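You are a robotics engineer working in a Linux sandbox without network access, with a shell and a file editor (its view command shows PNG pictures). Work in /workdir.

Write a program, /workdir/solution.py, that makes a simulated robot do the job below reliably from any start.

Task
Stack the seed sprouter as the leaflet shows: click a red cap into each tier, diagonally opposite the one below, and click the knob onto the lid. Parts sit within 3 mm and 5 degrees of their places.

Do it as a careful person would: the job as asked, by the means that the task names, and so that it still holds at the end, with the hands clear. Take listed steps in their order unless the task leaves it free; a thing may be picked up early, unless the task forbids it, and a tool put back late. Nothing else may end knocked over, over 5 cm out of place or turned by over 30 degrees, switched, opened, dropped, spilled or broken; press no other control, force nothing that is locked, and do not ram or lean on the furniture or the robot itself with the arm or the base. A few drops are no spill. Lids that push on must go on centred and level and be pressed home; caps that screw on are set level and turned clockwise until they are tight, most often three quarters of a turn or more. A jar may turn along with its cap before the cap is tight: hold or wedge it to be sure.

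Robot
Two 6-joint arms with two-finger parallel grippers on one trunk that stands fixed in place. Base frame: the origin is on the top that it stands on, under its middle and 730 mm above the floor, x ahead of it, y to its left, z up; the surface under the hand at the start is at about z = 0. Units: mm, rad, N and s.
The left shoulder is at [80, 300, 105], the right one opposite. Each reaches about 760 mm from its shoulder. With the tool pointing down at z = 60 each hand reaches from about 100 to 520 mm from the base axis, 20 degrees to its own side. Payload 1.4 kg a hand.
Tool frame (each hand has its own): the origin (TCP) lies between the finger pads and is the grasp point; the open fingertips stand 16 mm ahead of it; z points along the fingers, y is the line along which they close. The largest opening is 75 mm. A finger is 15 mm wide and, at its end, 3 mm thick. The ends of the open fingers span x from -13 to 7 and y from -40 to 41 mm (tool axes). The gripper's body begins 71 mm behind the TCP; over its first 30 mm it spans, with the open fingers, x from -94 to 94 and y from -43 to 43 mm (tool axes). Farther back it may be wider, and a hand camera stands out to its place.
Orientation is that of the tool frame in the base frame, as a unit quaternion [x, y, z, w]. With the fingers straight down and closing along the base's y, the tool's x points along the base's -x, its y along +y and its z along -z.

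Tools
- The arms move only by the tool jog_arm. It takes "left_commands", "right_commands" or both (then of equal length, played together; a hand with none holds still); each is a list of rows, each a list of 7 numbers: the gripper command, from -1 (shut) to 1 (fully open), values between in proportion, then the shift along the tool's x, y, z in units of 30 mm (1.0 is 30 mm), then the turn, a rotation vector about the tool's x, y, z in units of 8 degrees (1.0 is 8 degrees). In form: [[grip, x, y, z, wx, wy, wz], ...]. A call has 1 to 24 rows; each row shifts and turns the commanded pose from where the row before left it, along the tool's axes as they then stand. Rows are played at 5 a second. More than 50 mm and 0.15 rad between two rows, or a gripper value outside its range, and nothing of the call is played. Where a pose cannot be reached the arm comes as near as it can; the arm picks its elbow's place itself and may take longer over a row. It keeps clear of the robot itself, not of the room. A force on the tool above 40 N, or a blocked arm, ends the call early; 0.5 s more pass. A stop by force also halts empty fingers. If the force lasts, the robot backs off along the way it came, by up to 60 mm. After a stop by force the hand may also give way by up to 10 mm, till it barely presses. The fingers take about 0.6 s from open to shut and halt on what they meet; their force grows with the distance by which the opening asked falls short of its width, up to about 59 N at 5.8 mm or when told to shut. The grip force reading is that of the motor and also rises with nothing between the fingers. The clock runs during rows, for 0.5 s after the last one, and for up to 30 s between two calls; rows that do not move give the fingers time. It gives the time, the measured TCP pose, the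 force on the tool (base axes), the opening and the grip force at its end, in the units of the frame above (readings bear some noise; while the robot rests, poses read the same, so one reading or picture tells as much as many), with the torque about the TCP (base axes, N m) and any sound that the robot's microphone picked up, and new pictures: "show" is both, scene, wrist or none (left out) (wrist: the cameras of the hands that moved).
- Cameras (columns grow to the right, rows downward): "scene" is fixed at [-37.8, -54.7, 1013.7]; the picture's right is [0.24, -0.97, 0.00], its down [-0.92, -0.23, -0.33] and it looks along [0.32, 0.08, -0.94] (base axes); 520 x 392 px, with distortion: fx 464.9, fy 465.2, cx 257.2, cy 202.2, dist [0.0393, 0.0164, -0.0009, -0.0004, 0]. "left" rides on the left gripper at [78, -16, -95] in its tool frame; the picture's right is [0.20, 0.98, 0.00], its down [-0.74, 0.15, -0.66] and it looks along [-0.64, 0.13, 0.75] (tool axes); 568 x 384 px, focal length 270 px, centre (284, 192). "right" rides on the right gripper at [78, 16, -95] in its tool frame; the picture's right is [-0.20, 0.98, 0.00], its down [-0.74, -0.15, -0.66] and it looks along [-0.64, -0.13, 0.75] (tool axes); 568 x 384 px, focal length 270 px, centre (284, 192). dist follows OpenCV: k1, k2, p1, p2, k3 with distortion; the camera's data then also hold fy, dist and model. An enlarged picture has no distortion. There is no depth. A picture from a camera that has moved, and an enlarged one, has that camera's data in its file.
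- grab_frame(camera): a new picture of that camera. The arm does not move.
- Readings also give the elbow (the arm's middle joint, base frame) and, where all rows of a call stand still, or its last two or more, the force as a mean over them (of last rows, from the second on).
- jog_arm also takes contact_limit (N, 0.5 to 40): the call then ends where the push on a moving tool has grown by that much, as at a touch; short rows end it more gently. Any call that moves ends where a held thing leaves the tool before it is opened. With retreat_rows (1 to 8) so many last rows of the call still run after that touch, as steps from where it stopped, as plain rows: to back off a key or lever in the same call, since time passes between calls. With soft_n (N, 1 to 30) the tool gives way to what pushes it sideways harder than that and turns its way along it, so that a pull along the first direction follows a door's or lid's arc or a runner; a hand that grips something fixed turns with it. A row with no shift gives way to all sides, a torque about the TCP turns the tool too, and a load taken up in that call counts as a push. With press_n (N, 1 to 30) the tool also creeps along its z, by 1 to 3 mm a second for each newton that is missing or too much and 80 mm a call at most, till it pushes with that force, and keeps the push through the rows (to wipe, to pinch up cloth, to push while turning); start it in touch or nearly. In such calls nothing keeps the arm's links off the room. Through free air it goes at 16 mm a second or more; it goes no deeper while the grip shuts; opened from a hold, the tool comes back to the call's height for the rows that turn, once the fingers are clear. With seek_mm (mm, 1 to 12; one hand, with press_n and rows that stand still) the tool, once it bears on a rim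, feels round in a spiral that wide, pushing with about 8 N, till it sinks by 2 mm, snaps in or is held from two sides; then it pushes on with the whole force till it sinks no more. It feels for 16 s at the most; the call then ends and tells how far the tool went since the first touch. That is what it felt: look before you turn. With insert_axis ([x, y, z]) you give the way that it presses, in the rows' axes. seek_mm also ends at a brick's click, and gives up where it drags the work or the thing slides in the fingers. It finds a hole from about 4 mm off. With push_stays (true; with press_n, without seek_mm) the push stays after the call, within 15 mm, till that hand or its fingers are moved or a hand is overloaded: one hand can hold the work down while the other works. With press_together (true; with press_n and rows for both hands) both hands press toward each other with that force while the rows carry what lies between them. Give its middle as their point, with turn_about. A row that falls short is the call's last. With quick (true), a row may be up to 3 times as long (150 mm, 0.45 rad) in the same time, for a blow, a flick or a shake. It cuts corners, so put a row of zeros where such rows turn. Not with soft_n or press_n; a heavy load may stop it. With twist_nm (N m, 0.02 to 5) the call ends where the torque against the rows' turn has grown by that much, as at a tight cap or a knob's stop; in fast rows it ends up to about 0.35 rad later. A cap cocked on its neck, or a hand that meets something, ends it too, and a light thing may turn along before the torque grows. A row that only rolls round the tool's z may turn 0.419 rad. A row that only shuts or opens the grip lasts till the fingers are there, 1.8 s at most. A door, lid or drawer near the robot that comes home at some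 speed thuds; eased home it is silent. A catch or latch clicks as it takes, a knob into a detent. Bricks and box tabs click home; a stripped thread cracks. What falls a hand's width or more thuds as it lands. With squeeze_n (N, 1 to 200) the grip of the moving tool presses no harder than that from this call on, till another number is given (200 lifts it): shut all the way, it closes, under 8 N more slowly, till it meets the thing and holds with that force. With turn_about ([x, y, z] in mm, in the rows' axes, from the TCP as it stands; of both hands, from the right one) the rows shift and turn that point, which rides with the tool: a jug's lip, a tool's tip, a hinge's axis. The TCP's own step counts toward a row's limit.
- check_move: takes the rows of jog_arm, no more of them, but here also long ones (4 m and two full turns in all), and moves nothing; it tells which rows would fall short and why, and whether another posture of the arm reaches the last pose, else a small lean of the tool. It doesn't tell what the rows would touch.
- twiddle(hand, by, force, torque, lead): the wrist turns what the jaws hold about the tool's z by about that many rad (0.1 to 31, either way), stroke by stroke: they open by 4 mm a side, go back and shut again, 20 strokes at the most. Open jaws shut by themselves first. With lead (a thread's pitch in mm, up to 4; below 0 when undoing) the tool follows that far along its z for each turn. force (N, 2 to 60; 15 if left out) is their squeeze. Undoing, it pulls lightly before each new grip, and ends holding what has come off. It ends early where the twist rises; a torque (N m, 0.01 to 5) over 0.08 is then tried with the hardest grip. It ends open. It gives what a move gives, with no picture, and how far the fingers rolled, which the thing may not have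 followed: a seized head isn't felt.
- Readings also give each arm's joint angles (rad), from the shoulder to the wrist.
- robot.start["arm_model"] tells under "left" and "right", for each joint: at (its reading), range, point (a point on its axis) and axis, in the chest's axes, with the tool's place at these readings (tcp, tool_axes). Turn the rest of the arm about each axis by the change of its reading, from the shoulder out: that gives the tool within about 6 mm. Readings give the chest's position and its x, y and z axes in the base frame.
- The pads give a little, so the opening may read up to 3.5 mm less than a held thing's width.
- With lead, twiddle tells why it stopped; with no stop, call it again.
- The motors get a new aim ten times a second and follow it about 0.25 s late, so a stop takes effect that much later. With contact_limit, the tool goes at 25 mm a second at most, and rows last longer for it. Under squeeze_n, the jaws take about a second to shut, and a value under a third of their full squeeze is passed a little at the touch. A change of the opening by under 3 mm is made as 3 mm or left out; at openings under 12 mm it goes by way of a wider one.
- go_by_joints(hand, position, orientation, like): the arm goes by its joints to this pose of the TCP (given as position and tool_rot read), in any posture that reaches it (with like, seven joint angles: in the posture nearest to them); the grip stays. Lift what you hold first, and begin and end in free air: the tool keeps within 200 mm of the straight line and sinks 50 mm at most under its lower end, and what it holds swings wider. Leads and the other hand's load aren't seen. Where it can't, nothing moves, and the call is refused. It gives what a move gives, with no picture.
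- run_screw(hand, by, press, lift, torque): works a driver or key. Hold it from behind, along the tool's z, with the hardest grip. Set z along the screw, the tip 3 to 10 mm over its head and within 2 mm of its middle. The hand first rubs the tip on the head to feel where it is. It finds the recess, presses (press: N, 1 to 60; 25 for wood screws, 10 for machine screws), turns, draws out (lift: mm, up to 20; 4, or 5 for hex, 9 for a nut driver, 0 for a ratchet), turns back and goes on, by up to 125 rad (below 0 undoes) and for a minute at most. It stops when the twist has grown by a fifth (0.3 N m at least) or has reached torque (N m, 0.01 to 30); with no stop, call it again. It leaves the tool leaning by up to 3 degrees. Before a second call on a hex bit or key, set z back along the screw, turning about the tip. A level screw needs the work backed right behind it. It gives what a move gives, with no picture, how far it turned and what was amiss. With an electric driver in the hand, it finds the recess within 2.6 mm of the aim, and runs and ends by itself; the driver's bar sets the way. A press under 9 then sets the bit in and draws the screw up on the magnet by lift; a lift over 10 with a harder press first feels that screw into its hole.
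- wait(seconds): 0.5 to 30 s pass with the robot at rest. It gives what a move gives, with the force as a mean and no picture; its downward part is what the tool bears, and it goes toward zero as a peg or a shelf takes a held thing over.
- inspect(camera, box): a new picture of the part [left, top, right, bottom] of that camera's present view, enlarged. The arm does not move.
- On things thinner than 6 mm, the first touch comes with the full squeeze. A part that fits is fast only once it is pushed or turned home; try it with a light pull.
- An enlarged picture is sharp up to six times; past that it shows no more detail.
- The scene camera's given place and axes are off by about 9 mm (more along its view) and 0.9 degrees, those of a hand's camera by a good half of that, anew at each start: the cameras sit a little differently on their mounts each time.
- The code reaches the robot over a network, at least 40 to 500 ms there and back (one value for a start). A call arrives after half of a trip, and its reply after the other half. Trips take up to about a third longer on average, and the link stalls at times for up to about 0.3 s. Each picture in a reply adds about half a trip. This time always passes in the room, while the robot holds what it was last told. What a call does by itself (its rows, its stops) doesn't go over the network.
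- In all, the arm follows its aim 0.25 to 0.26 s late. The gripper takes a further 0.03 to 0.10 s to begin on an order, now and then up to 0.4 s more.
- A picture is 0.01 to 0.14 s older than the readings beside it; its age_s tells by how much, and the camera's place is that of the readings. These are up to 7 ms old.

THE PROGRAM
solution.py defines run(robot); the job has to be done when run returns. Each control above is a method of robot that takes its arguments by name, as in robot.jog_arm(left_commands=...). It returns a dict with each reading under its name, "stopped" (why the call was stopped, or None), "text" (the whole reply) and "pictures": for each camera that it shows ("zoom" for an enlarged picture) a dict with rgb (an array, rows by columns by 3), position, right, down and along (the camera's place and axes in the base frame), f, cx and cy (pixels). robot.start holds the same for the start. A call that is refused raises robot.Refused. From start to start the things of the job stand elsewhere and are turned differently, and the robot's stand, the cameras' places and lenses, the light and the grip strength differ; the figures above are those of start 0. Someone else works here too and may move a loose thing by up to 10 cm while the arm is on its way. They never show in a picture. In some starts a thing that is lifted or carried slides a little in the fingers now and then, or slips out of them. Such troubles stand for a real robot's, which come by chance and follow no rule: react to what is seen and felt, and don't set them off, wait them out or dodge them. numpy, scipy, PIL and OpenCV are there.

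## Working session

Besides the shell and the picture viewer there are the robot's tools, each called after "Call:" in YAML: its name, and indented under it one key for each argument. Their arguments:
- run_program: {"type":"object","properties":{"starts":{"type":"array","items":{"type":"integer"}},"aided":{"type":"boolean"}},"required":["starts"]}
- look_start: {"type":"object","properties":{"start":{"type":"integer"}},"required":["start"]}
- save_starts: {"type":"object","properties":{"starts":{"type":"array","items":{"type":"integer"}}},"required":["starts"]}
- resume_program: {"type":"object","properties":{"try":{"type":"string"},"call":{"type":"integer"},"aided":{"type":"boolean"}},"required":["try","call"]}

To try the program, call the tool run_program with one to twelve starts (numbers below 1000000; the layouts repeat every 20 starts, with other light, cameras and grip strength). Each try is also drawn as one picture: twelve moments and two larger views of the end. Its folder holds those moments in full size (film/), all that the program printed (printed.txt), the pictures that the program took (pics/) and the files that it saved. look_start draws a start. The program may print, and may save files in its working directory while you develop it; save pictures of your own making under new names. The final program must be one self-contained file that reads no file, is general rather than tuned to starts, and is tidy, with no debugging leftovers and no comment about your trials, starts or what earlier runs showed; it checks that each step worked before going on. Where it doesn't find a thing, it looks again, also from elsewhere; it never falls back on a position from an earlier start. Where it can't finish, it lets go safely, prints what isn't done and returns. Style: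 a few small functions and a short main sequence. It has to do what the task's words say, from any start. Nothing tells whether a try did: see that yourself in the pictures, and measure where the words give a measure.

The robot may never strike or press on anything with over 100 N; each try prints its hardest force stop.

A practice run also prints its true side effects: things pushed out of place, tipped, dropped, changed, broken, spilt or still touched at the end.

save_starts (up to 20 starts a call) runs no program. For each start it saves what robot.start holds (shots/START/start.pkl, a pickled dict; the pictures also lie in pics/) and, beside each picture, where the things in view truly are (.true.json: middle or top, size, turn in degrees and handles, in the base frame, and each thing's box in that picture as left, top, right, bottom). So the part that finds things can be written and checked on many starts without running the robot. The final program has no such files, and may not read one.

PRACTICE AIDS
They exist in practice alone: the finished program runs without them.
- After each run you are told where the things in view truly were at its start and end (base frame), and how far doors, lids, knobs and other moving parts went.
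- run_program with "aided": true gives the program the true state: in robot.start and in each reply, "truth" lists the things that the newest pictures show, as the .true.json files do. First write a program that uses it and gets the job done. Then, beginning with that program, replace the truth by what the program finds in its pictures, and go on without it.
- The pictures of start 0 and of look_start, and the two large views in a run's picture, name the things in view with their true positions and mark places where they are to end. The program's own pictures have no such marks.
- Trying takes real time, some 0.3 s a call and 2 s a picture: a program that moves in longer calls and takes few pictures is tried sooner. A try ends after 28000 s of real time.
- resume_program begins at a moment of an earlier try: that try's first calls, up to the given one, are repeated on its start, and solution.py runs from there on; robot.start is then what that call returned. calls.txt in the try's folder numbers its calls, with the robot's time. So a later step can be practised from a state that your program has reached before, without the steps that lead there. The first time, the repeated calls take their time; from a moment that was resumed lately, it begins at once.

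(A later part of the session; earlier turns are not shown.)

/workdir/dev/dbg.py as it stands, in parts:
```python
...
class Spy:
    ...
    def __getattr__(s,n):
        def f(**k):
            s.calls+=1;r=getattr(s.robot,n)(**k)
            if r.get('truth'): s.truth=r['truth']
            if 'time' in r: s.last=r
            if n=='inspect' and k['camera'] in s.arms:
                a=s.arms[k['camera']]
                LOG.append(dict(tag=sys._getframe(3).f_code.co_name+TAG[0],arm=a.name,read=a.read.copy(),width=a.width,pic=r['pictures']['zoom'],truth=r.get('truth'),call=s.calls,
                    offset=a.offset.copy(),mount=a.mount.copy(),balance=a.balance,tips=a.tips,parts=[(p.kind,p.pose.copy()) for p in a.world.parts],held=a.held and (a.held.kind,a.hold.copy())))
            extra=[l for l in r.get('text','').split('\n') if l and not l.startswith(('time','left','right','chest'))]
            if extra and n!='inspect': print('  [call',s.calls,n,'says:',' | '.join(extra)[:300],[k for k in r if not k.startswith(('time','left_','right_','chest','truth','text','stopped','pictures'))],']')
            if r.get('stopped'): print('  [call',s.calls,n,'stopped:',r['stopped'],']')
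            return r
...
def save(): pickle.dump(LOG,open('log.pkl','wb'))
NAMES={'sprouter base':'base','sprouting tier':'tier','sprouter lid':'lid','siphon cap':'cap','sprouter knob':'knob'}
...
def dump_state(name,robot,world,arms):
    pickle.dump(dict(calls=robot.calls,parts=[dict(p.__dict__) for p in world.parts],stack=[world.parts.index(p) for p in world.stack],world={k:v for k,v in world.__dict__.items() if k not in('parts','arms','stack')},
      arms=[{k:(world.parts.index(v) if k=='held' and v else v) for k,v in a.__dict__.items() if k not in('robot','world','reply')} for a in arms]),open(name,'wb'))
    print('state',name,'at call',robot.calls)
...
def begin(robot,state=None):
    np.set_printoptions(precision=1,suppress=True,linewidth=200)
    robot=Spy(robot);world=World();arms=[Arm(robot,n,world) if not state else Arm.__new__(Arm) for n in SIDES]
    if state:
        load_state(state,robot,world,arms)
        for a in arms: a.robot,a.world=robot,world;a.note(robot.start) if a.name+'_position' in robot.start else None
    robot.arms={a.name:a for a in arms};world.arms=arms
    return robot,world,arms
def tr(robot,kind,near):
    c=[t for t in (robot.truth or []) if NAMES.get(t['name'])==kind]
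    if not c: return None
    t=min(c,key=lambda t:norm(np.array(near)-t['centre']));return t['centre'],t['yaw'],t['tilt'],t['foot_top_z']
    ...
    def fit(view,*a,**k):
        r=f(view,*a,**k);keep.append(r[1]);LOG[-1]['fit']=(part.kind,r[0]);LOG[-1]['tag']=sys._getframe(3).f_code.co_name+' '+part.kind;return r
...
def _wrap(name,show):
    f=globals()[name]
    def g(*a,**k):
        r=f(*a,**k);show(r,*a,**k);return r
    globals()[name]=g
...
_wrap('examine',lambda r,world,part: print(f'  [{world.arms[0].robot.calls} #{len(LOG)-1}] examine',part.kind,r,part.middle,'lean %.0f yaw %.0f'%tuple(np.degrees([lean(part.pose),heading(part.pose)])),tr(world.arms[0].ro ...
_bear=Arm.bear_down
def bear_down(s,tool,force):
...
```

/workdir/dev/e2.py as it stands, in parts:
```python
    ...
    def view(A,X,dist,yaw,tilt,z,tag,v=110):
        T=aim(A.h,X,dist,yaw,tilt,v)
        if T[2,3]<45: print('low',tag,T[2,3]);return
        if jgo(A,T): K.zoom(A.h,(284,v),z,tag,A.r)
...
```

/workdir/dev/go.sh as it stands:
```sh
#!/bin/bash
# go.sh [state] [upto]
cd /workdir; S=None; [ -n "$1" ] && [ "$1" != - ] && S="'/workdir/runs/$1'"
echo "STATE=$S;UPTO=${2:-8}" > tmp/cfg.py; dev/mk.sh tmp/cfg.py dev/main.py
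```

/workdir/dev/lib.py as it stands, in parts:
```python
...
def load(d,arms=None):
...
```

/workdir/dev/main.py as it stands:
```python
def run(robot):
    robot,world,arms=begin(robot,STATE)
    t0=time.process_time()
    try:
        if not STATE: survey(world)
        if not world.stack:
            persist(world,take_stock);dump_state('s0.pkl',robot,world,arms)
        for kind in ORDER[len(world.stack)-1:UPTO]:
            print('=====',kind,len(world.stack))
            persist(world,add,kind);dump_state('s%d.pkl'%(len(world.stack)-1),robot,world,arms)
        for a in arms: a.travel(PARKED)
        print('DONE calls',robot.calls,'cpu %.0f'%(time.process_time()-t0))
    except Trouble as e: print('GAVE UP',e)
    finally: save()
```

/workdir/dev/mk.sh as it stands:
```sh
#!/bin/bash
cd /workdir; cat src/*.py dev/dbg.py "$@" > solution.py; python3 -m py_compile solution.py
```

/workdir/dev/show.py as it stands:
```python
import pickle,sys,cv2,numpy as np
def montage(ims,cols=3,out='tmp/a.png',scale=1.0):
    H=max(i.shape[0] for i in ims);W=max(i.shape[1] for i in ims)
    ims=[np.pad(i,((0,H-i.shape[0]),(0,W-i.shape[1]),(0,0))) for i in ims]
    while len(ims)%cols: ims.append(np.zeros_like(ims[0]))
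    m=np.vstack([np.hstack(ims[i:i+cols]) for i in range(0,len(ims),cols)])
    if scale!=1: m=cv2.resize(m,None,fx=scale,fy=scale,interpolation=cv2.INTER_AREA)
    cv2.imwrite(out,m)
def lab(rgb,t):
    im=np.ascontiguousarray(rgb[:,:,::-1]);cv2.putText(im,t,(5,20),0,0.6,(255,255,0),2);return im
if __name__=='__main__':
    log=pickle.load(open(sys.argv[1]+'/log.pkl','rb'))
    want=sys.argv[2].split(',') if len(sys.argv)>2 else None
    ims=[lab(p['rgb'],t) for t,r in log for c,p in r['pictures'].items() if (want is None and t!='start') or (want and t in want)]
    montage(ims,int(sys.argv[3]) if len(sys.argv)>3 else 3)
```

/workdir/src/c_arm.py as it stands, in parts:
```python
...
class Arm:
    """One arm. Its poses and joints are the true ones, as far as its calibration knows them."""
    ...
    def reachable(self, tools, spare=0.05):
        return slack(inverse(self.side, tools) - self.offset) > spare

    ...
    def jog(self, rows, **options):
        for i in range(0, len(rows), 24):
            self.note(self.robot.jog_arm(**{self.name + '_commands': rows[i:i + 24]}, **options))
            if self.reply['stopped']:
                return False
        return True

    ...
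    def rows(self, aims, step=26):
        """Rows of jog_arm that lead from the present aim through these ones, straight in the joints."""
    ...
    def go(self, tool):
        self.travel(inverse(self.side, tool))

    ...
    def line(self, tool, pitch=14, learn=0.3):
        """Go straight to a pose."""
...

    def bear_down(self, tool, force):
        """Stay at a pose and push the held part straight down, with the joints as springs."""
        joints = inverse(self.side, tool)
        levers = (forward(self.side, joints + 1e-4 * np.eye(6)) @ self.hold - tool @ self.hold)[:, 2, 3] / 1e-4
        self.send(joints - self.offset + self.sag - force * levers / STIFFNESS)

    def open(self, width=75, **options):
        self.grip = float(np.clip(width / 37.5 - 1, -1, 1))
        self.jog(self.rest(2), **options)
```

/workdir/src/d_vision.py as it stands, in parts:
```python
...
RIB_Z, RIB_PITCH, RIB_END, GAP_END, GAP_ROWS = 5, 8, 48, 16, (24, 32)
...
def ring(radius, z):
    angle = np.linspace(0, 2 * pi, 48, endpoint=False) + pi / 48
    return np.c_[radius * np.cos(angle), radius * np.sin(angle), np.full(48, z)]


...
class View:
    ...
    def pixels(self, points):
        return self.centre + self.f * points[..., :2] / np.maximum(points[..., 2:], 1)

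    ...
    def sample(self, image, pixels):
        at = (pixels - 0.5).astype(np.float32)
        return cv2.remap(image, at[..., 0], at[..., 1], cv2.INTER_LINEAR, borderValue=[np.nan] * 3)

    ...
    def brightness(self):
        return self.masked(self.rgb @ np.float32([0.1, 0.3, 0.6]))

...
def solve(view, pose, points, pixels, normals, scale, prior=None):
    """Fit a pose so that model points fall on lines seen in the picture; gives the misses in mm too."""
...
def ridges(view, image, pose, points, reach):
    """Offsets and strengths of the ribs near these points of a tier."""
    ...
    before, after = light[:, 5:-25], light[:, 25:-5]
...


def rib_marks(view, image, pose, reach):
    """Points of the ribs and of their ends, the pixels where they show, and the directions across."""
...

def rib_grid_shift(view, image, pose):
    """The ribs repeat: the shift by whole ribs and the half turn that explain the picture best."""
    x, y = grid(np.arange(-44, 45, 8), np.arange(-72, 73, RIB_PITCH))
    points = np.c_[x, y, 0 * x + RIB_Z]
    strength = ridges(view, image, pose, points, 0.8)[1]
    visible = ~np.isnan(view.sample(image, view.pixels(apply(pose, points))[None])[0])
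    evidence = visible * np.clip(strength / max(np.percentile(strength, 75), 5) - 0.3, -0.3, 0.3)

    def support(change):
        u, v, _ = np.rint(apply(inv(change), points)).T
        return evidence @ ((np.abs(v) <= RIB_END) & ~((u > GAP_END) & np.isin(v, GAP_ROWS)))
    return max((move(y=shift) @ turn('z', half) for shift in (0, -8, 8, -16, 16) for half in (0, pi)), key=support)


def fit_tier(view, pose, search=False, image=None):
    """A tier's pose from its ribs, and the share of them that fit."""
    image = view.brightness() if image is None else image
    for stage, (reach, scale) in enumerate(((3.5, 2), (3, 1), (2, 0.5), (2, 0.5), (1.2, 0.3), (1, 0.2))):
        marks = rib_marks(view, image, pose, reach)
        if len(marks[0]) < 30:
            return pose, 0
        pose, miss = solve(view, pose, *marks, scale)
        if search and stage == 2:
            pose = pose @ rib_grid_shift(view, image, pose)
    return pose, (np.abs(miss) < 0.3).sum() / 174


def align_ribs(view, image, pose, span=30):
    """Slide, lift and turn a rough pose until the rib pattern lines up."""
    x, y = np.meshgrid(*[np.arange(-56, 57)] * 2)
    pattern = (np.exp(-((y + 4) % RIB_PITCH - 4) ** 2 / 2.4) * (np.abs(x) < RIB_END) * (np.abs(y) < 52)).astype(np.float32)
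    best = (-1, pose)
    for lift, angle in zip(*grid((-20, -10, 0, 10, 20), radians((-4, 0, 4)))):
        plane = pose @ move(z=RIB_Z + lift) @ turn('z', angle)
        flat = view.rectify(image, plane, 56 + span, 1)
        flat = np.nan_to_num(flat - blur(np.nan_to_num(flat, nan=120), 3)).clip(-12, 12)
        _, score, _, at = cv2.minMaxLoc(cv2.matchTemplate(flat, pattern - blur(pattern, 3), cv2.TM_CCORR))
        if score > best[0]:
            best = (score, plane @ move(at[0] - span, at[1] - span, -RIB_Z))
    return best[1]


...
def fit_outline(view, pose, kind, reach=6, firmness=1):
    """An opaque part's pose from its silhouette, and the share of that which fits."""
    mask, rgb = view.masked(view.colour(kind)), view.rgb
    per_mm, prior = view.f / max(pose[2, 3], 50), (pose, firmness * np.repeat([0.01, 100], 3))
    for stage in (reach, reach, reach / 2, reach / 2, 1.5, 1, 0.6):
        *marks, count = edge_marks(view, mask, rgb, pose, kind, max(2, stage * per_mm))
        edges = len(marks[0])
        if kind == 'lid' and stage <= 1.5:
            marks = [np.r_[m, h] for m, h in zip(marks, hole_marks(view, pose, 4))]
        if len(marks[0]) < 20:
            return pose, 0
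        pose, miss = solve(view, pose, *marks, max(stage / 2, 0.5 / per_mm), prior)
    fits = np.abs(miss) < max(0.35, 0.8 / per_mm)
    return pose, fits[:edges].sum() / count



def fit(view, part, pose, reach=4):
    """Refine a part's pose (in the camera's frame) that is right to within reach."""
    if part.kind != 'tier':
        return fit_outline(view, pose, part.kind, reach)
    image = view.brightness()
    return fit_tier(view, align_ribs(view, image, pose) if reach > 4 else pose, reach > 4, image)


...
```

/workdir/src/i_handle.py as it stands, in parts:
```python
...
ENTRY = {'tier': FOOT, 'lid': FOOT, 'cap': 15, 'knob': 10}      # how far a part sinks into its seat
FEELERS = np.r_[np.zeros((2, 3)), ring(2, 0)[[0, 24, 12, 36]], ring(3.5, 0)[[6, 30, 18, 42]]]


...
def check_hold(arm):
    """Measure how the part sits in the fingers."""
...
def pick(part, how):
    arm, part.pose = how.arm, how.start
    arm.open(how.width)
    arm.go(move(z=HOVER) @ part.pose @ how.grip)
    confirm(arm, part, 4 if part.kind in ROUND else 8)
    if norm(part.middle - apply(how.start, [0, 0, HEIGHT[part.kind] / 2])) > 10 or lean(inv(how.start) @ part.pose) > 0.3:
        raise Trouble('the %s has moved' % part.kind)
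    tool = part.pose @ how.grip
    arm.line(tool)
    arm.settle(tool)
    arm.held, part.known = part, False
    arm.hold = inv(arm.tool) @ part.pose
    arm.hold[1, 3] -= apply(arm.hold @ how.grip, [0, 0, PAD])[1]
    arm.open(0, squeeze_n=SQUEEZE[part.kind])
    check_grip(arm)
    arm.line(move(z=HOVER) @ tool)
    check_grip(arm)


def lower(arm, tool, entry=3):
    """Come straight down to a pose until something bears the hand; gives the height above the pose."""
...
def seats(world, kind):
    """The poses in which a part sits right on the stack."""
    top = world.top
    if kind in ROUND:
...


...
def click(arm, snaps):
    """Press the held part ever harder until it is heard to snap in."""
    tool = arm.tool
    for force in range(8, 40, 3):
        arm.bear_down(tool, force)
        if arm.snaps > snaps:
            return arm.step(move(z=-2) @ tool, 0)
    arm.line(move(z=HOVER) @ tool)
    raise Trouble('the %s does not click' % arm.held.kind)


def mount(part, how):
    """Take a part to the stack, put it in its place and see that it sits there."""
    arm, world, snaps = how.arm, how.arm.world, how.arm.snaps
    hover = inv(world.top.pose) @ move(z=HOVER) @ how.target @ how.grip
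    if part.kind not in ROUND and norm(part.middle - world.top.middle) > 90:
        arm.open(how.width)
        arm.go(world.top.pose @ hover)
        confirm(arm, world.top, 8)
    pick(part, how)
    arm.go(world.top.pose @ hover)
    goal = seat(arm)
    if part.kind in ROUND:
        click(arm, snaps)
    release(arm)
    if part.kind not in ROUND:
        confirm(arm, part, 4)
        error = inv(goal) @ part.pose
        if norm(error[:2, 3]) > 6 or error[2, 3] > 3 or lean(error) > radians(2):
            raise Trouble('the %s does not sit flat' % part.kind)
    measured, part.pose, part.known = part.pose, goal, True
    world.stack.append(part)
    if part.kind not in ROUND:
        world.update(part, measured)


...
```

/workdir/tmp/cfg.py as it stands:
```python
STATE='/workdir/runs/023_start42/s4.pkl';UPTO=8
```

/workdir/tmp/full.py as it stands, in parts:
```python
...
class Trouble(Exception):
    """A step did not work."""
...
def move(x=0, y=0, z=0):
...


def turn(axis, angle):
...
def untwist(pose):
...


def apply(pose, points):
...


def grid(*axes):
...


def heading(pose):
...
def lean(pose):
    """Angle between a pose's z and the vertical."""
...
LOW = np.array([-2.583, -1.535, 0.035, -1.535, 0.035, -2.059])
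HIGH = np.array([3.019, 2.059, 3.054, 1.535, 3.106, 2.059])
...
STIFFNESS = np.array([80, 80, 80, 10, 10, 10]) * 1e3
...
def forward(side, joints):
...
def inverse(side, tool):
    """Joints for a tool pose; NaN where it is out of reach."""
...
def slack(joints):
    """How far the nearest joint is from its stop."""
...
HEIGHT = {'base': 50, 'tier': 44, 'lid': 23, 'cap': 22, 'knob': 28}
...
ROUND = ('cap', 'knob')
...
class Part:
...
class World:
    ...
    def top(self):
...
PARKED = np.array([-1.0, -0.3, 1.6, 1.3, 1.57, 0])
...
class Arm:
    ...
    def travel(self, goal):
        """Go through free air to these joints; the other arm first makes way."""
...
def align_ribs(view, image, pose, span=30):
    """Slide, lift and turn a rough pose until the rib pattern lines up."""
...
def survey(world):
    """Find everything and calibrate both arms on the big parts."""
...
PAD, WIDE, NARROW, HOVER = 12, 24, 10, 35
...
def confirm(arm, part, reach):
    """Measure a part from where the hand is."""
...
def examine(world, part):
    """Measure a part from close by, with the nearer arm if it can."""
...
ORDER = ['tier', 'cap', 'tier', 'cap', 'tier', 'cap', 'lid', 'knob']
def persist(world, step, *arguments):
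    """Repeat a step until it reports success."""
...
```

View /workdir/tmp/a.png

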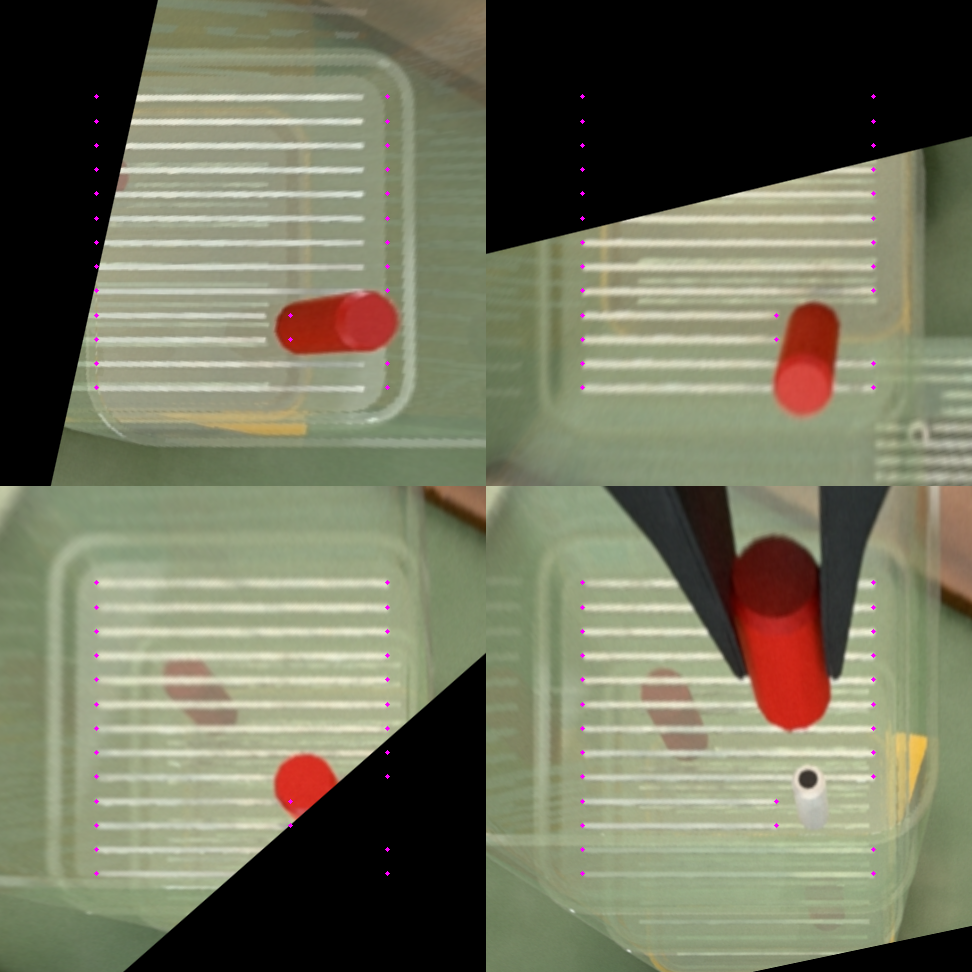

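```bash
cd /workdir && cat > dev/ed.py <<'E'
def sub(p,a,b,n=1):
    p='/workdir/'+p;s=open(p).read();assert s.count(a)>=1,(p,a);assert n==0 or s.count(a)==1,('many',p,a);open(p,'w').write(s.replace(a,b))
def fn(p,name,new,indent=''):
    """replace a function"""
    import re
    p='/workdir/'+p;s=open(p).read()
    m=re.search(r'^%sdef %s\(.*?(?=\n+(?:%s(?:def |@|class )|[A-Za-z#])|\Z)'%(indent,name,indent),s,re.S|re.M);assert m,name
    open(p,'w').write(s[:m.start()]+new.strip('\n')+(s[m.end():] or '\n'))
E
python3 - <<'E'
exec(open('/workdir/dev/ed.py').read())
p='src/d_vision.py'
fn(p,'rib_grid_shift','''
def rib_grid_shift(view, image, pose):
    """The ribs repeat: the shift and the half turn that explain their whole pattern best."""
    x, y = grid(np.arange(-67, 68, 2), np.arange(-72, 73, RIB_PITCH))
    points = np.c_[x, y, 0 * x + RIB_Z]
    strength = ridges(view, image, pose, points, 0.8)[1]
    visible = ~np.isnan(view.sample(image, view.pixels(apply(pose, points))[None])[0])
    evidence = visible * np.clip(strength / max(np.percentile(strength[visible], 80), 5) - 0.4, -0.3, 0.3)
    along, across, half = grid(np.arange(-16, 17, 2), np.arange(-16, 17, RIB_PITCH), (0, pi))
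    changes = move(along, across) @ turn('z', half)
    u, v, _ = np.moveaxis(np.rint(apply(inv(changes), points)), -1, 0)
    ribs = (np.abs(v) <= RIB_END) & (u > -RIB_END) & (u < np.where(np.isin(v, GAP_ROWS), GAP_END, RIB_END))
    return changes[(ribs @ evidence - half - 0.05 * np.hypot(along, across)).argmax()]
''')
fn(p,'fit_tier','''
def fit_tier(view, pose, search=False, image=None):
    """A tier's pose from its ribs, and the share of them that fit."""
    image = view.brightness() if image is None else image
    for stage, (reach, scale) in enumerate(((3.5, 2), (3, 1), (2, 0.5), (3, 1), (2, 0.5), (1.2, 0.3), (1, 0.2))):
        marks = rib_marks(view, image, pose, reach)
        if len(marks[0]) < 30:
            return pose, 0
        pose, miss = solve(view, pose, *marks, scale)
        if search and stage == 2:
            pose = pose @ rib_grid_shift(view, image, pose)
    ends = marks[0][:, 0] % RIB_PITCH == 0
    return pose, (np.abs(miss) < 0.3).sum() / 174 * ((np.abs(miss[ends]) < 0.6).sum() > 4)
''')
sub(p,"    return pose, fits[:edges].sum() / count\n\n\n\n","    return pose, fits[:edges].sum() / count\n\n\n")
p='src/c_arm.py'
fn(p,'bear_down','''
    def bearing(self, tool, force):
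        """The aim at which the hand stays at a pose and pushes its part straight down: the joints are springs."""
        joints = inverse(self.side, tool)
        levers = (forward(self.side, joints + 1e-4 * np.eye(6)) @ self.hold - tool @ self.hold)[:, 2, 3] / 1e-4
        return np.clip(joints - self.offset + self.sag - force * levers / STIFFNESS, LOW + 0.004, HIGH - 0.004)
''','    ')
p='src/i_handle.py'
sub(p,"FEELERS = np.r_[np.zeros((2, 3)), ring(2, 0)[[0, 24, 12, 36]], ring(3.5, 0)[[6, 30, 18, 42]]]\n","")
sub(p,"""    if norm(part.middle - apply(how.start, [0, 0, HEIGHT[part.kind] / 2])) > 10 or lean(inv(how.start) @ part.pose) > 0.3:
        raise Trouble('the %s has moved' % part.kind)
    tool = part.pose @ how.grip
""","""    tool = part.pose @ how.grip
    if norm(untwist(inv(how.start @ how.grip) @ tool) / np.repeat([12, 0.3], 3)) > 1:
        raise Trouble('the %s has moved' % part.kind)
""")
fn(p,'seat','''
def rub(arm, depth):
    """Slide the held part round on the edge where it has landed, until it has sunk by depth."""
    landed = arm.tool
    for radius in (0, 2, 3.5, 5, 6.5):
        circle = np.r_[ring(radius, 0)[::6], ring(radius / 2, 0)[::12]] if radius else []
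        arm.jog(arm.rows([arm.bearing(move(*shift) @ landed, 5) for shift in circle]))
        arm.send(arm.bearing(landed, 6))
        if landed[2, 3] - arm.tool[2, 3] > depth:
            return True
    return False


def seat(arm):
    """Lower the held part into its seat; gives the seat."""
    world, part, entry = arm.world, arm.held, ENTRY[arm.held.kind]
    for _ in range(3):
        check_hold(arm)
        if part.kind in ROUND:
            confirm(arm, world.top, 8)
        goals = seats(world, part.kind)
        tools = goals @ inv(arm.hold)
        best = np.abs(tools[:, :3, :3] - arm.tool[:3, :3]).sum((1, 2)).argmin()
        if not arm.reachable(tools[best], 0.01) or lean(inv(arm.tool) @ tools[best]) > 0.35:
            raise Trouble('the %s sits askew in the fingers' % part.kind)
        if lower(arm, tools[best], entry) > entry / 2 and rub(arm, 4):
            arm.line(move(z=-3, *(arm.tool - tools[best])[:2, 3]) @ tools[best], 4, 0)
        if arm.tool[2, 3] - tools[best][2, 3] < entry / 2:
            return goals[best]
        arm.line(move(z=HOVER) @ tools[best])
    world.top.known = False
    raise Trouble('the %s does not go into its seat' % part.kind)
''')
sub(p,"move(z=-3, *(arm.tool - tools[best])[:2, 3])","move(*(arm.tool - tools[best])[:2, 3], -3)")
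sub(p,"arm.bear_down(tool, force)","arm.send(arm.bearing(tool, force))")
sub(p,"""        arm.go(world.top.pose @ hover)
        confirm(arm, world.top, 8)
""","""        look = how.target @ how.grip @ move(20, 0, -40)
        arm.go(look if arm.reachable(look) else world.top.pose @ hover)
        confirm(arm, world.top, 8)
""")
sub(p,"""        confirm(arm, part, 4)
        error = inv(goal) @ part.pose
        if norm(error[:2, 3]) > 6 or error[2, 3] > 3 or lean(error) > radians(2):
            raise Trouble('the %s does not sit flat' % part.kind)""","""        confirm(arm, part, 8)
        error = inv(goal) @ part.pose
        if norm(error[:2, 3]) > 8 or error[2, 3] > 3 or lean(error) > radians(2) or abs(heading(error)) > 0.1:
            raise Trouble('the %s does not sit right' % part.kind)""")
p='dev/dbg.py'
s=open('/workdir/'+p).read();s=s[:s.index('_bear=Arm')]
s+='''_wrap('rub',lambda r,arm,d: print(f'  [{arm.robot.calls}] rub',r,tr(arm.robot,arm.held.kind,(arm.tool@arm.hold)[:3,3]),tr(arm.robot,arm.world.top.kind,arm.world.top.middle)))
_bearing=Arm.bearing
def bearing(s,tool,force):
    a=_bearing(s,tool,force);s.robot.pushed=(force,tool,slack(a));return a
Arm.bearing=bearing
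_send=Arm.send
def send(s,aim):
    n=s.snaps;_send(s,aim)
    if s.snaps>n and 'pushed' in s.robot.__dict__:
        force,tool,sl=s.robot.pushed;print('    snap at',force,'F',np.array(s.reply[s.name+'_ft_force']),'moved',(s.tool-tool)[:3,3],'slack %.2f'%sl)
Arm.send=send
'''
s=s.replace("if extra and n!='inspect'","if extra and n!='inspect' and extra!=['heard: snap']")
open('/workdir/'+p,'w').write(s)
E
cat > tmp/r.py <<'E'
exec(open('/workdir/dev/lib.py').read())
import time
for d in ('024_start42','023_start42'):
  L,arms,V=load('runs/'+d);rng=np.random.default_rng(0)
  for i,v in enumerate(V):
    if 'fit' in v.e and v.e['fit'][0]=='tier' and 'hold' not in v.tag:
        P=v.e['fit'][1];o=[];t=time.time()
        for k in range(4):
            G=P@move(*rng.uniform(-8,8,2),rng.uniform(-3,3))@turn('z',rng.normal(0,.02))
            Q,s=fit(v,Part('tier',P),G,8);e=untwist(inv(P)@Q);o.append('%.2f:%.1f,%.1f,%.0f'%(s,e[0],e[1],np.degrees(e[5])))
        print(i,v.tag,*o,'%.2fs'%((time.time()-t)/4))
E
OMP_NUM_THREADS=1 python3 tmp/r.py
```

```text
0 confirm tier 0.73:-8.8,0.1,0 0.73:-8.8,0.1,0 0.73:-8.8,0.1,0 0.73:-8.8,0.1,0 0.12s
1 confirm tier 0.95:-0.0,-0.0,0 0.95:-0.0,-0.0,0 0.95:-0.0,-0.0,0 0.95:0.0,-0.0,-0 0.11s
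12 <genexpr> tier 0.99:0.0,-0.0,-0 0.99:-0.0,-0.0,-0 0.99:0.0,-0.0,-0 0.99:0.0,-0.0,-0 0.10s
13 confirm tier 0.54:-0.1,8.2,0 0.56:-0.0,0.0,0 0.55:-0.1,8.2,0 0.56:-0.0,0.0,0 0.09s
14 confirm tier 0.81:0.0,0.0,-0 0.81:0.0,0.0,-0 0.81:0.0,0.0,-0 0.81:0.0,0.0,-0 0.09s
16 confirm tier 0.77:-0.0,0.0,0 0.77:0.0,-0.0,0 0.77:-0.0,0.0,0 0.76:-0.0,-8.0,0 0.09s
25 confirm tier 0.70:0.0,0.0,-0 0.70:0.0,-0.0,-0 0.70:0.0,0.0,-0 0.70:0.0,-0.0,-0 0.11s
26 confirm tier 0.80:0.0,0.0,-0 0.80:0.0,0.0,0 0.80:-0.0,0.0,0 0.80:0.0,0.0,0 0.10s
0 <genexpr> tier 0.99:0.0,0.0,-0 0.99:0.0,0.0,-0 0.99:0.0,0.0,-0 0.99:0.0,0.0,0 0.10s
1 <genexpr> tier 0.92:-0.0,-0.0,0 0.92:0.0,-0.0,0 0.92:0.0,-0.0,0 0.92:-0.0,-0.0,0 0.10s
4 <genexpr> tier 0.99:-0.0,0.0,0 0.99:-0.0,0.0,-0 0.99:-0.0,0.0,0 0.99:-0.0,0.0,0 0.11s
15 confirm tier 0.96:0.0,-0.0,-0 0.96:0.0,-0.0,-0 0.96:0.0,-0.0,-0 0.96:0.0,-0.0,-0 0.10s
17 confirm tier 0.95:0.0,0.0,0 0.95:-0.0,0.0,0 0.95:-0.0,0.0,0 0.95:0.0,-0.0,0 0.10s
26 confirm tier 0.59:-0.0,-0.0,-0 0.59:-0.0,-0.0,-0 0.59:-0.0,-0.0,-0 0.59:-0.0,-0.0,-0 0.11s
27 confirm tier 0.95:-0.0,-0.0,-0 0.95:-0.0,-0.0,-0 0.95:0.0,0.0,0 0.95:0.0,-0.0,-0 0.10s
28 confirm tier 0.97:-0.0,0.0,-0 0.97:-0.0,-0.0,0 0.97:-0.0,0.0,0 0.97:-0.0,-0.0,0 0.10s
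30 confirm tier 0.85:0.0,0.0,0 0.85:-0.0,-0.0,0 0.85:0.0,0.0,-0 0.85:0.0,0.0,-0 0.11s
36 confirm tier 0.53:-0.0,-0.0,0 0.53:-0.0,-0.0,-0 0.53:-0.0,-0.0,0 0.34:0.5,-29.1,178 0.09s
```

```bash
cd /workdir && cat > tmp/r2.py <<'E'
exec(open('/workdir/dev/lib.py').read())
for d,i in (('024_start42',13),('024_start42',16),('023_start42',36)):
    L,arms,V=load('runs/'+d);rng=np.random.default_rng(0);v=V[i];P=v.e['fit'][1];image=v.brightness()
    for k in range(6):
        G=P@move(*rng.uniform(-8,8,2),rng.uniform(-3,3))@turn('z',rng.normal(0,.02))
        A=align_ribs(v,image,G);Q,s=fit_tier(v,A,True,image);print(i,untwist(inv(P)@A)*[1,1,1,57,57,57],'->',untwist(inv(P)@Q)[:3],round(s,2))
    x, y = grid(np.arange(-67, 68, 6), np.arange(-72, 73, RIB_PITCH))
    points = np.c_[x, y, 0 * x + RIB_Z]
    s = ridges(v, image, P, points, 0.8)[1]
    vis = ~np.isnan(v.sample(image, v.pixels(apply(P, points))[None])[0])
    print(np.where(vis,s,-99).reshape(-1,19).T.round().astype(int))
E
OMP_NUM_THREADS=1 python3 tmp/r2.py
```

```text
13 [-2.87 26.31 -2.75  0.   -0.    0.12] -> [-0.08  8.18 -0.26] 0.55
13 [-0.01  7.51  0.64  0.   -0.    1.08] -> [-0.    0.01 -0.01] 0.56
13 [0.7  6.96 1.9  0.   0.   0.05] -> [-0.    0.01 -0.01] 0.56
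13 [-0.08  6.62  1.38  0.    0.   -0.83] -> [-0.    0.01 -0.01] 0.56
13 [-0.69 24.53 -1.2   0.   -0.    1.19] -> [-0.08  8.18 -0.26] 0.55
13 [0.36 7.04 1.02 0.   0.   0.4 ] -> [-0.    0.01 -0.01] 0.56
[[-99 -99 -99 -99 -99 -99 -99 -99 -99 -99 -99 -99 -99 -99 -99 -99 -99 -99 -99 -99 -99 -99 -99]
 [-99 -99 -99 -99 -99 -99 -99 -99 -99 -99 -99 -99 -99 -99 -99 -99 -99 -99 -99 -99 -99 -99 -99]
 [-99 -99 -99 -99 -99 -99 -99 -99 -99 -99 -99 -99 -99 -99 -99 -99 -99 -99 -99 -99 -99 -99 -99]
 [-99 -99 -99 -99 -99 -99 -99 -99 -99 -99 -99 -99 -99 -99 -99 -99 -99 -99 -99 -99 -99 -99 -99]
 [-99 -99 -99 -99 -99 -99 -99 -99 -99 -99 -99 -99 -99 -99 -99 -99 -99 -99 -99 -99 -99 -99 -99]
 [-99 -99 -99 -99 -99 -99 -99 -99 -99 -99 -99 -99 -99 -99 -99 -99 -99 -99 -99 -99 -99 -99 -99]
 [-99 -99 -99 -99 -99 -99 -99 -99 -99 -99 -99 -99 -99 -99 -99 -99 -99 -99   0   0   0   0   0]
 [-99 -99 -99 -99 -99 -99 -99 -99 -99 -99 -99 -99   0   0   0  41  37  38  43  24   0   1   0]
 [-99 -99 -99 -99 -99 -99   0   0   0  55  53  51  50  51  50  51  51  49  54  38   1   0   0]
 [-99   0   0   0  60  65  62  60  60  57  55  55  55  53  54  50  51  52  48  38   0   1   0]
 [  0   0   0  17  61  68  58  35  37  37  37  41  36  35  40  41  34  32  37  22   0   0   1]
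 [ -4   0  -4  18  55  68  58  47  43  51  48  43  42  42  36  22  10  18  32  27   1   0   0]
 [ -1   0   0  20  59  63  54  59  57  55  54  55  54  48  12   0   0   0   1   1   0   0   0]
 [  2   0   1  18  53  50  51  52  50  50  50  53  48  35   9   0   0  -3   3  -1   0  -1   0]
 [  2   0   0  15  49  48  49  44  46  44  48  45  42  40   8   0   0  16  32  27   0   7  16]
 [  0   0   0  16  41  45  43  40  44  42  42  40  34  33   0   0   0  19  18  26   0   0   0]
 [  0   0   0   0   0   0   0   0   0   0   0   0   0   0   0   0   0   0   0   0   2   0   1]
 [  0   0   0   0   0   0   0   0   0   0   0   0   0   0   0   0   0   0   0   0   0   0   0]
 [  0   1   0   0   0   0   0   0   0   0   0   0   0   0   0   0   0   0   0   4  30  24  35]]
16 [  0.22 -18.69  -2.75  -0.     0.     0.12] -> [-0. -0. -0.] 0.77
16 [  0.43 -15.49   0.64  -0.    -0.     1.08] -> [ 0. -0. -0.] 0.77
16 [ -0.28 -14.04   1.9   -0.     0.     0.05] -> [-0.  0.  0.] 0.77
16 [ -0.38 -14.37   1.38  -0.    -0.    -0.83] -> [-0. -0. -0.] 0.77
16 [  1.19 -17.44  -1.2   -0.     0.     1.19] -> [-0.  0.  0.] 0.77
16 [ -0.48 -14.96   1.02  -0.    -0.     0.4 ] -> [-0.  0.  0.] 0.77
[[  0 -99 -99   0   0   0   0   0  -5   0   1   0   0   0   0   1   0   0   0  -2   0   0   0]
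 [  1 -99 -99   0   0   0   0   0   2  10  17  22  19   0  25  22  24  24  25  27   0   0   0]
 [  0   0 -99   0   0   0   0   0   0   0   2   0   0   0   0   0   0   0   0   3   0   2   0]
 [  0   0   1   9  39  37  39  34  38  43  40  41  43  36  36  29  25  20  16  35   0   0   0]
 [  0   0   1  15  41  44  42  41  43  45  45  45  44  44  48  44  43  38  37  41   0   0   0]
 [  0   1   0  14  45  46  46  43  47  50  47  48  47  51  49  49  48  52  53  44   0   0   0]
 [  0   0   0  13  47  45  47  44  48  46  48  47  49  47  49  48  50  55  64  43   0   0   1]
 [  0   0   0  15  41  53  64  61  43  37  37  39  40  37  35  36  51  55  65  41   0   0   0]
 [  0   1   0  13  48  66  75  67  48  48  52  51  51  52  51  48  56  66  67  42   5   8   0]
 [  0   0   0  15  46  72  76  63  52  48  49  52  50  50  51  53  57  64  69  44   0   0   6]
 [  0   0   0  13  49  58  62  50  42  49  45  39  43  51  45  47  60  63  72  46   0   0   0]
 [  0   0   1  12  38  41  39  42  37  39  40  34  36  34  40  43  47   0  22   0   0   0 -99]
 [  0   1   1  14  51  49  49  50  48  50  49  49  52   0   0   0 -99 -99 -99 -99 -99 -99 -99]
 [  0   0   0  13  46  43  37   0   0   0 -99 -99 -99 -99 -99 -99 -99 -99 -99 -99 -99 -99 -99]
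 [  0   0   0   0 -99 -99 -99 -99 -99 -99 -99 -99 -99 -99 -99 -99 -99 -99 -99 -99 -99 -99 -99]
 [-99 -99 -99 -99 -99 -99 -99 -99 -99 -99 -99 -99 -99 -99 -99 -99 -99 -99 -99 -99 -99 -99 -99]
 [-99 -99 -99 -99 -99 -99 -99 -99 -99 -99 -99 -99 -99 -99 -99 -99 -99 -99 -99 -99 -99 -99 -99]
 [-99 -99 -99 -99 -99 -99 -99 -99 -99 -99 -99 -99 -99 -99 -99 -99 -99 -99 -99 -99 -99 -99 -99]
 [-99 -99 -99 -99 -99 -99 -99 -99 -99 -99 -99 -99 -99 -99 -99 -99 -99 -99 -99 -99 -99 -99 -99]]
36 [ 8.19 -0.67 -2.75  0.   -0.    0.12] -> [ 0. -0. -0.] 0.53
36 [ 8.14 -0.34  0.64 -0.    0.    1.08] -> [-0. -0. -0.] 0.53
36 [ 8.7  -0.03  1.9  -0.   -0.    0.05] -> [ 0. -0. -0.] 0.53
36 [ 8.84  0.49  1.38 -0.    0.   -0.83] -> [-0. -0.  0.] 0.53
36 [ 7.83 -0.29 -1.2  -0.   -0.    1.19] -> [ 0. -0. -0.] 0.53
36 [8.41 0.1  1.02 0.   0.   0.4 ] -> [ 0. -0. -0.] 0.53
[[  0   0   0   1  -2  -3   0   0   0   0   0   0   0  -4  -3   0  -2  -4   0   0   0   0   0]
 [-99 -99   0   0   0   0   0   0   0   0   0   0   0   0   0   0   0   0   0   0   0   0   0]
 [-99 -99 -99   0   0   0   0   0   0   0   0   0   0   0   0   0   0   0   0   0   0   0   0]
 [-99 -99 -99 -99   0  60  55  43  47  51  49  49  51  51  52  50  52  54  56  32   0   0   0]
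 [-99 -99 -99 -99 -99   0  47  44  48  47  47  47  48  48  46  46  47  48  49  37   0   1   1]
 [-99 -99 -99 -99 -99 -99   0  44  45  46  42  37  42  39  44  39  43  41  40  28  -2   0   0]
 [-99 -99 -99 -99 -99 -99 -99   0  64  69  61  41  35  34  30  33  35  38  39  20   0   1   0]
 [-99 -99 -99 -99 -99 -99 -99 -99   0  62  63  39  34  27  32  32  39  39  42  35   8   0   0]
 [-99 -99 -99 -99 -99 -99 -99 -99 -99   0  36  35  35  29  28  32  35  41  39  30   0   0   0]
 [-99 -99 -99 -99 -99 -99 -99 -99 -99 -99 -99   0  32  36  32  26  30  31  24  11   0   0   0]
 [-99 -99 -99 -99 -99 -99 -99 -99 -99 -99 -99 -99   0  33  33  30  31  35  36  23  -3   1   0]
 [  0   0 -99 -99 -99 -99 -99 -99 -99 -99 -99 -99 -99 -99   0  23  19  21  29  24   0   0   0]
 [  0   0   0  16  57  55  59   0   0   0   0   0   0 -99 -99   0   0  13  18  25  15   1   0]
 [-99   0   0   0   0  51  60  44  42  -1   0   0   0   2   0   0   1   0   0   0   0   0   0]
 [-99 -99 -99 -99 -99 -99 -99 -99 -99   0   0   0   0   0   0  35  36  33  38   9   0   0   0]
 [-99 -99 -99 -99 -99 -99 -99 -99 -99 -99 -99 -99 -99 -99   0  41  49  46  21  12   0   0   0]
 [-99 -99 -99 -99 -99 -99 -99 -99 -99 -99 -99 -99   0   0  12  12  14  -5   0   0  -1   0   0]
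 [-99 -99 -99 -99 -99 -99 -99 -99 -99 -99   0   0   0   0   0   0   0   0   0   0   0   0   0]
 [-99 -99 -99 -99 -99 -99 -99   0   0  19  30  47  77  75  77  47  42  36   0   0  -1   0  -1]]
```

```bash
cd /workdir && python3 - <<'E'
exec(open('/workdir/dev/ed.py').read())
p='src/d_vision.py'
sub(p,"grid((-20, -10, 0, 10, 20), radians","grid(np.linspace(-0.7, 0.7, 5) * span, radians")
sub(p,"align_ribs(view, image, pose) if reach > 4","align_ribs(view, image, pose, reach + 2) if reach > 4")
sub(p,"grid(np.arange(-16, 17, 2), np.arange(-16, 17, RIB_PITCH), (0, pi))","grid(np.arange(-20, 21, 2), np.arange(-24, 25, RIB_PITCH), (0, pi))")
sub(p,"np.arange(-67, 68, 2), np.arange(-72, 73, RIB_PITCH))","np.arange(-73, 74, 2), np.arange(-80, 81, RIB_PITCH))")
E
sed -i 's/range(4)/range(8)/; s/print(i,v.tag,\*o/print(i,v.tag,*sorted(set(x.replace("-0.0","0.0").replace("-0","0") for x in o))/' tmp/r.py; OMP_NUM_THREADS=1 python3 tmp/r.py; dev/go.sh 023_start42/s4.pkl 8
```

```text
0 confirm tier 0.73:-8.8,0.1,0 0.16s
1 confirm tier 0.95:0.0,0.0,0 0.16s
12 <genexpr> tier 0.99:0.0,0.0,0 0.17s
13 confirm tier 0.56:0.0,0.0,0 0.17s
14 confirm tier 0.81:0.0,0.0,0 0.17s
16 confirm tier 0.77:0.0,0.0,0 0.16s
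25 confirm tier 0.70:0.0,0.0,0 0.16s
26 confirm tier 0.80:0.0,0.0,0 0.17s
0 <genexpr> tier 0.99:0.0,0.0,0 0.16s
1 <genexpr> tier 0.92:0.0,0.0,0 0.16s
4 <genexpr> tier 0.99:0.0,0.0,0 0.17s
15 confirm tier 0.96:0.0,0.0,0 0.21s
17 confirm tier 0.95:0.0,0.0,0 0.19s
26 confirm tier 0.49:-3.5,-2.4,2 0.59:0.0,0.0,0 0.18s
27 confirm tier 0.95:0.0,0.0,0 0.16s
28 confirm tier 0.97:0.0,0.0,0 0.17s
30 confirm tier 0.85:0.0,0.0,0 0.19s
36 confirm tier 0.53:0.0,0.0,0 0.17s
```

Call:
resume_program:
  try: "023_start42"
  call: 462
  aided: true

```text
start 42: the program ran to its end; ended at 1182 s after 251 calls; force stops 0; side effects: none; picture: runs/025_start42/film.png
truly, at the start (base frame, mm): sprouter base middle [245.0, -25.0, 25.0], turned 151.0 degrees; sprouting tier middle [268.0, 252.0, 32.0], turned -90.0 degrees; sprouting tier middle [422.0, 252.0, 32.0], turned -90.0 degrees; sprouting tier middle [270.0, -266.0, 32.0], turned -90.0 degrees; sprouter lid middle [485.0, -312.0, 22.0], turned -103.0 degrees; siphon cap middle [172.0, 329.0, 9.0], turned 55.0 degrees; siphon cap middle [428.0, 379.0, 19.0], turned -54.0 degrees; siphon cap middle [179.0, -381.0, 9.0], turned 111.0 degrees; sprouter knob middle [327.0, -433.0, 24.0], turned 63.0 degrees; sprouter tray board middle [345.0, 300.0, 5.0], turned -90.0 degrees; sprouter lid board middle [347.0, -314.0, 5.0], turned -90.0 degrees; leaflet middle [610.0, 0.0, 133.0], turned -90.0 degrees
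truly, at the end (base frame, mm): sprouter base middle [244.0, -26.0, 25.0], turned 151.0 degrees; sprouting tier middle [243.0, -26.0, 65.0], turned 151.0 degrees; sprouting tier middle [242.0, -28.0, 139.0], turned 151.0 degrees; sprouting tier middle [243.0, -27.0, 102.0], turned -29.0 degrees; sprouter lid middle [241.0, -28.0, 166.0], turned -119.0 degrees; sprouter knob middle [241.0, -28.0, 179.0], turned 143.0 degrees; sprouter lid board middle [347.0, -314.0, 5.0], turned -90.0 degrees; sprouter tray board middle [345.0, 300.0, 5.0], turned -90.0 degrees
0.2 -0.2  0.2 -0.3 -0.2] w 14.7
state s5.pkl at call 502
===== cap 6
PLAN cap right 0.56 lean 90 rough w 50.4 from [ 182.6 -380.8   10.5] to [ 245. -475.    9.] tilts 0 -0
  [507 #4] confirm cap share 0.97 [ 1.1 -3.5  0.3 -0.4  0.5 -0.1] w 49.9
  [535] lower cap rest -1.5 [-0.5  0.4] ([232.0, -462.0, 9.0], -157.0, 91, [-1.0, 20.0])
  [544 #6] examine cap True [ 236.4 -466.9    9.6] lean 90 yaw -61 ([232.0, -463.0, 9.0], -151.0, 90, [-1.0, 19.0])
PLAN cap right 0.56 lean 5  w 42 from [ 236.4 -466.9    9.6] to [ 245.  -475.     0.8] tilts 46 -39
  [547 #7] confirm cap share 0.78 [ 2.  -1.9  1.2 -0.2 -1.4  0.1] w 41.7
  [571] lower cap rest -1.5 [1.  0.1] ([242.0, -470.0, 12.0], 167.0, 5, [0.0, 24.0])
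  [580 #9] examine cap True [ 243.9 -474.7    9.8] lean 1 yaw -88 ([241.0, -469.0, 11.0], 168.0, 0, [0.0, 22.0])
PLAN cap right 0.78 last  w 42 from [ 243.9 -474.7    9.8] to [211.9 -40.4 123.1] tilts 11 12
  [583 #10] confirm cap share 0.99 [ 1.1  0.7  1.4 -0.2 -1.5 -0.1] w 41.7
  [596 #11] check_hold cap share 1.06 [ 0.8  0.7 -0.1  0.  -0.1  0. ] w 16.6
  [597 #12] confirm tier share 0.68 [-0.8  2.1 -0.4 -0.2 -0.4 -0. ] w 16.6
  [614] lower cap rest 0.2 [-0.2  0.7] ([205.0, -38.0, 133.0], -43.0, 1, [122.0, 144.0])
    snap at 17 F [ 0.3  0.7 14.2] moved [ 0.4 -0.7 -1.9] slack 0.29
state s6.pkl at call 624
===== lid 7
PLAN lid right 0.83 last  w 36 from [ 491.2 -316.9   20.9] to [249.2 -27.3 154.7] tilts 24 24
  [627 #13] confirm tier share 0.88 [ 0.3 -1.   0.2 -0.3 -0.1 -0.1] w 35.7
  [631 #14] confirm lid share 0.91 [ 0.7  2.5  0.3 -0.  -0.2  0.2] w 35.7
  [647 #15] check_hold lid share 0.83 [ 1.5  0.7 -0.5  0.4  0.2  0.2] w 10.9
  [661] lower lid rest 1.3 [0.2 0.1] ([242.0, -27.0, 167.0], -119.0, 1, [154.0, 181.0])
  [667 #16] confirm lid share 0.81 [ 0.2 -0.8 -1.9  1.   0.8  0.1] w 22.9
state s7.pkl at call 667
===== knob 8
PLAN knob right 0.83 last  w 54 from [ 331.2 -434.8   25.5] to [250.1 -28.4 167.4] tilts 24 24
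  [671 #17] confirm knob share 1.00 [ 1.4 -2.8  0.  -0.5 -0.4  0.1] w 53.9
  [687 #18] check_hold knob share 0.98 [ 0.2  0.5 -0.7  0.7  0.6 -0.2] w 28.8
  [688 #19] confirm lid share 0.82 [-1.6  2.1 -0.4  0.4 -0.1  0. ] w 28.8
  [695] lower knob rest 10.2 [ 0.  -0.5] ([242.0, -26.0, 190.0], 143.0, 1, [175.0, 204.0])
  [696] rub True ([241.0, -29.0, 183.0], 143.0, 1, [169.0, 198.0]) ([241.0, -29.0, 166.0], -119.0, 0, [154.0, 177.0])
    snap at 23 F [ 1.5  1.1 18.3] moved [-0.5 -2.3 -5.6] slack 0.20
state s8.pkl at call 710
DONE calls 713 cpu 7
```

```bash
cd /workdir && cut -c1-200 runs/025_start42/printed.txt | head -20
```

```text
===== tier 5
PLAN tier left 0.86 last  w 27 from [406.7 290.9  31. ] to [248.5 -25.6 117.6] tilts 20 20
  [468 #0] confirm tier share 0.96 [ 1.5 -3.2  1.  -0.5 -0.1  0.2] w 27.0
  [471 #1] confirm tier share 0.93 [ 0.3  2.9 -0.3  0.2  0.4  0.2] w 27.0
  [483 #2] check_hold tier share 0.95 [-0.5  0.1  0.3  0.1 -0.5  0.8] w 2.7
  [496] lower tier rest -0.5 [ 1.  -0.6] ([244.0, -26.0, 102.0], -29.0, 0, [80.0, 124.0])
  [502 #3] confirm tier share 0.84 [-1.2  0.2 -0.2  0.2 -0.3 -0.2] w 14.7
state s5.pkl at call 502
===== cap 6
PLAN cap right 0.56 lean 90 rough w 50.4 from [ 182.6 -380.8   10.5] to [ 245. -475.    9.] tilts 0 -0
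  [507 #4] confirm cap share 0.97 [ 1.1 -3.5  0.3 -0.4  0.5 -0.1] w 49.9
  [535] lower cap rest -1.5 [-0.5  0.4] ([232.0, -462.0, 9.0], -157.0, 91, [-1.0, 20.0])
  [544 #6] examine cap True [ 236.4 -466.9    9.6] lean 90 yaw -61 ([232.0, -463.0, 9.0], -151.0, 90, [-1.0, 19.0])
PLAN cap right 0.56 lean 5  w 42 from [ 236.4 -466.9    9.6] to [ 245.  -475.     0.8] tilts 46 -39
  [547 #7] confirm cap share 0.78 [ 2.  -1.9  1.2 -0.2 -1.4  0.1] w 41.7
  [571] lower cap rest -1.5 [1.  0.1] ([242.0, -470.0, 12.0], 167.0, 5, [0.0, 24.0])
  [580 #9] examine cap True [ 243.9 -474.7    9.8] lean 1 yaw -88 ([241.0, -469.0, 11.0], 168.0, 0, [0.0, 22.0])
PLAN cap right 0.78 last  w 42 from [ 243.9 -474.7    9.8] to [211.9 -40.4 123.1] tilts 11 12
  [583 #10] confirm cap share 0.99 [ 1.1  0.7  1.4 -0.2 -1.5 -0.1] w 41.7
  [596 #11] check_hold cap share 1.06 [ 0.8  0.7 -0.1  0.  -0.1  0. ] w 16.6
```

```bash
cd /workdir && cat > dev/main.py <<'E'
import builtins,traceback
_out=open('out.txt','w',buffering=1)
def print(*a,**k): builtins.print(*a,**k,file=_out)
def report(robot):
    t=robot.grab_frame(camera='scene').get('truth')
    if not t: return
    B=[x for x in t if x['name']=='sprouter base']
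    if not B: return
    b=np.array(B[0]['centre'])
    print('END',' '.join('%s(%d,%d,%d;%d/%d)'%(NAMES[x['name']][0],*(x['centre']-b*[1,1,0]),(x['yaw']-B[0]['yaw']+1)%360-1,x['tilt']) for x in sorted(t,key=lambda x:x['centre'][2]) if x['name'] in NAMES))
def run(robot):
    robot,world,arms=begin(robot,STATE)
    t0=time.process_time()
    try:
        if not STATE: survey(world);dump_state('sv.pkl',robot,world,arms)
        if not world.stack:
            persist(world,take_stock);dump_state('s0.pkl',robot,world,arms)
        for kind in ORDER[len(world.stack)-1:UPTO]:
            print('=====',kind,len(world.stack))
            persist(world,add,kind);dump_state('s%d.pkl'%(len(world.stack)-1),robot,world,arms)
        for a in arms: a.travel(PARKED)
        print('DONE calls',robot.calls,'cpu %.0f'%(time.process_time()-t0));builtins.print('DONE')
    except Trouble as e: print('GAVE UP',e);builtins.print('GAVE UP',len(world.stack),e)
    except Exception as e: print('CRASH',traceback.format_exc());builtins.print('CRASH',e)
    finally:
        dump_state('end.pkl',robot,world,arms);save();report(robot)
E
cat > dev/sum.sh <<'E'
#!/bin/bash
cd /workdir; for d in runs/$1_*; do echo "## $d: rubs $(grep -c '] rub' $d/out.txt) moves $(grep -c 'lower' $d/out.txt) snaps $(grep 'snap at' $d/out.txt | awk '{printf $3" "}')"; grep -E 'Trying|GAVE|CRASH|DONE|END|stopped|says|Error|examine.*False' $d/out.txt | cut -c1-${2:-170} | head -${3:-12}; done
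E
chmod +x dev/sum.sh; dev/go.sh
```

```text
(no output)
```

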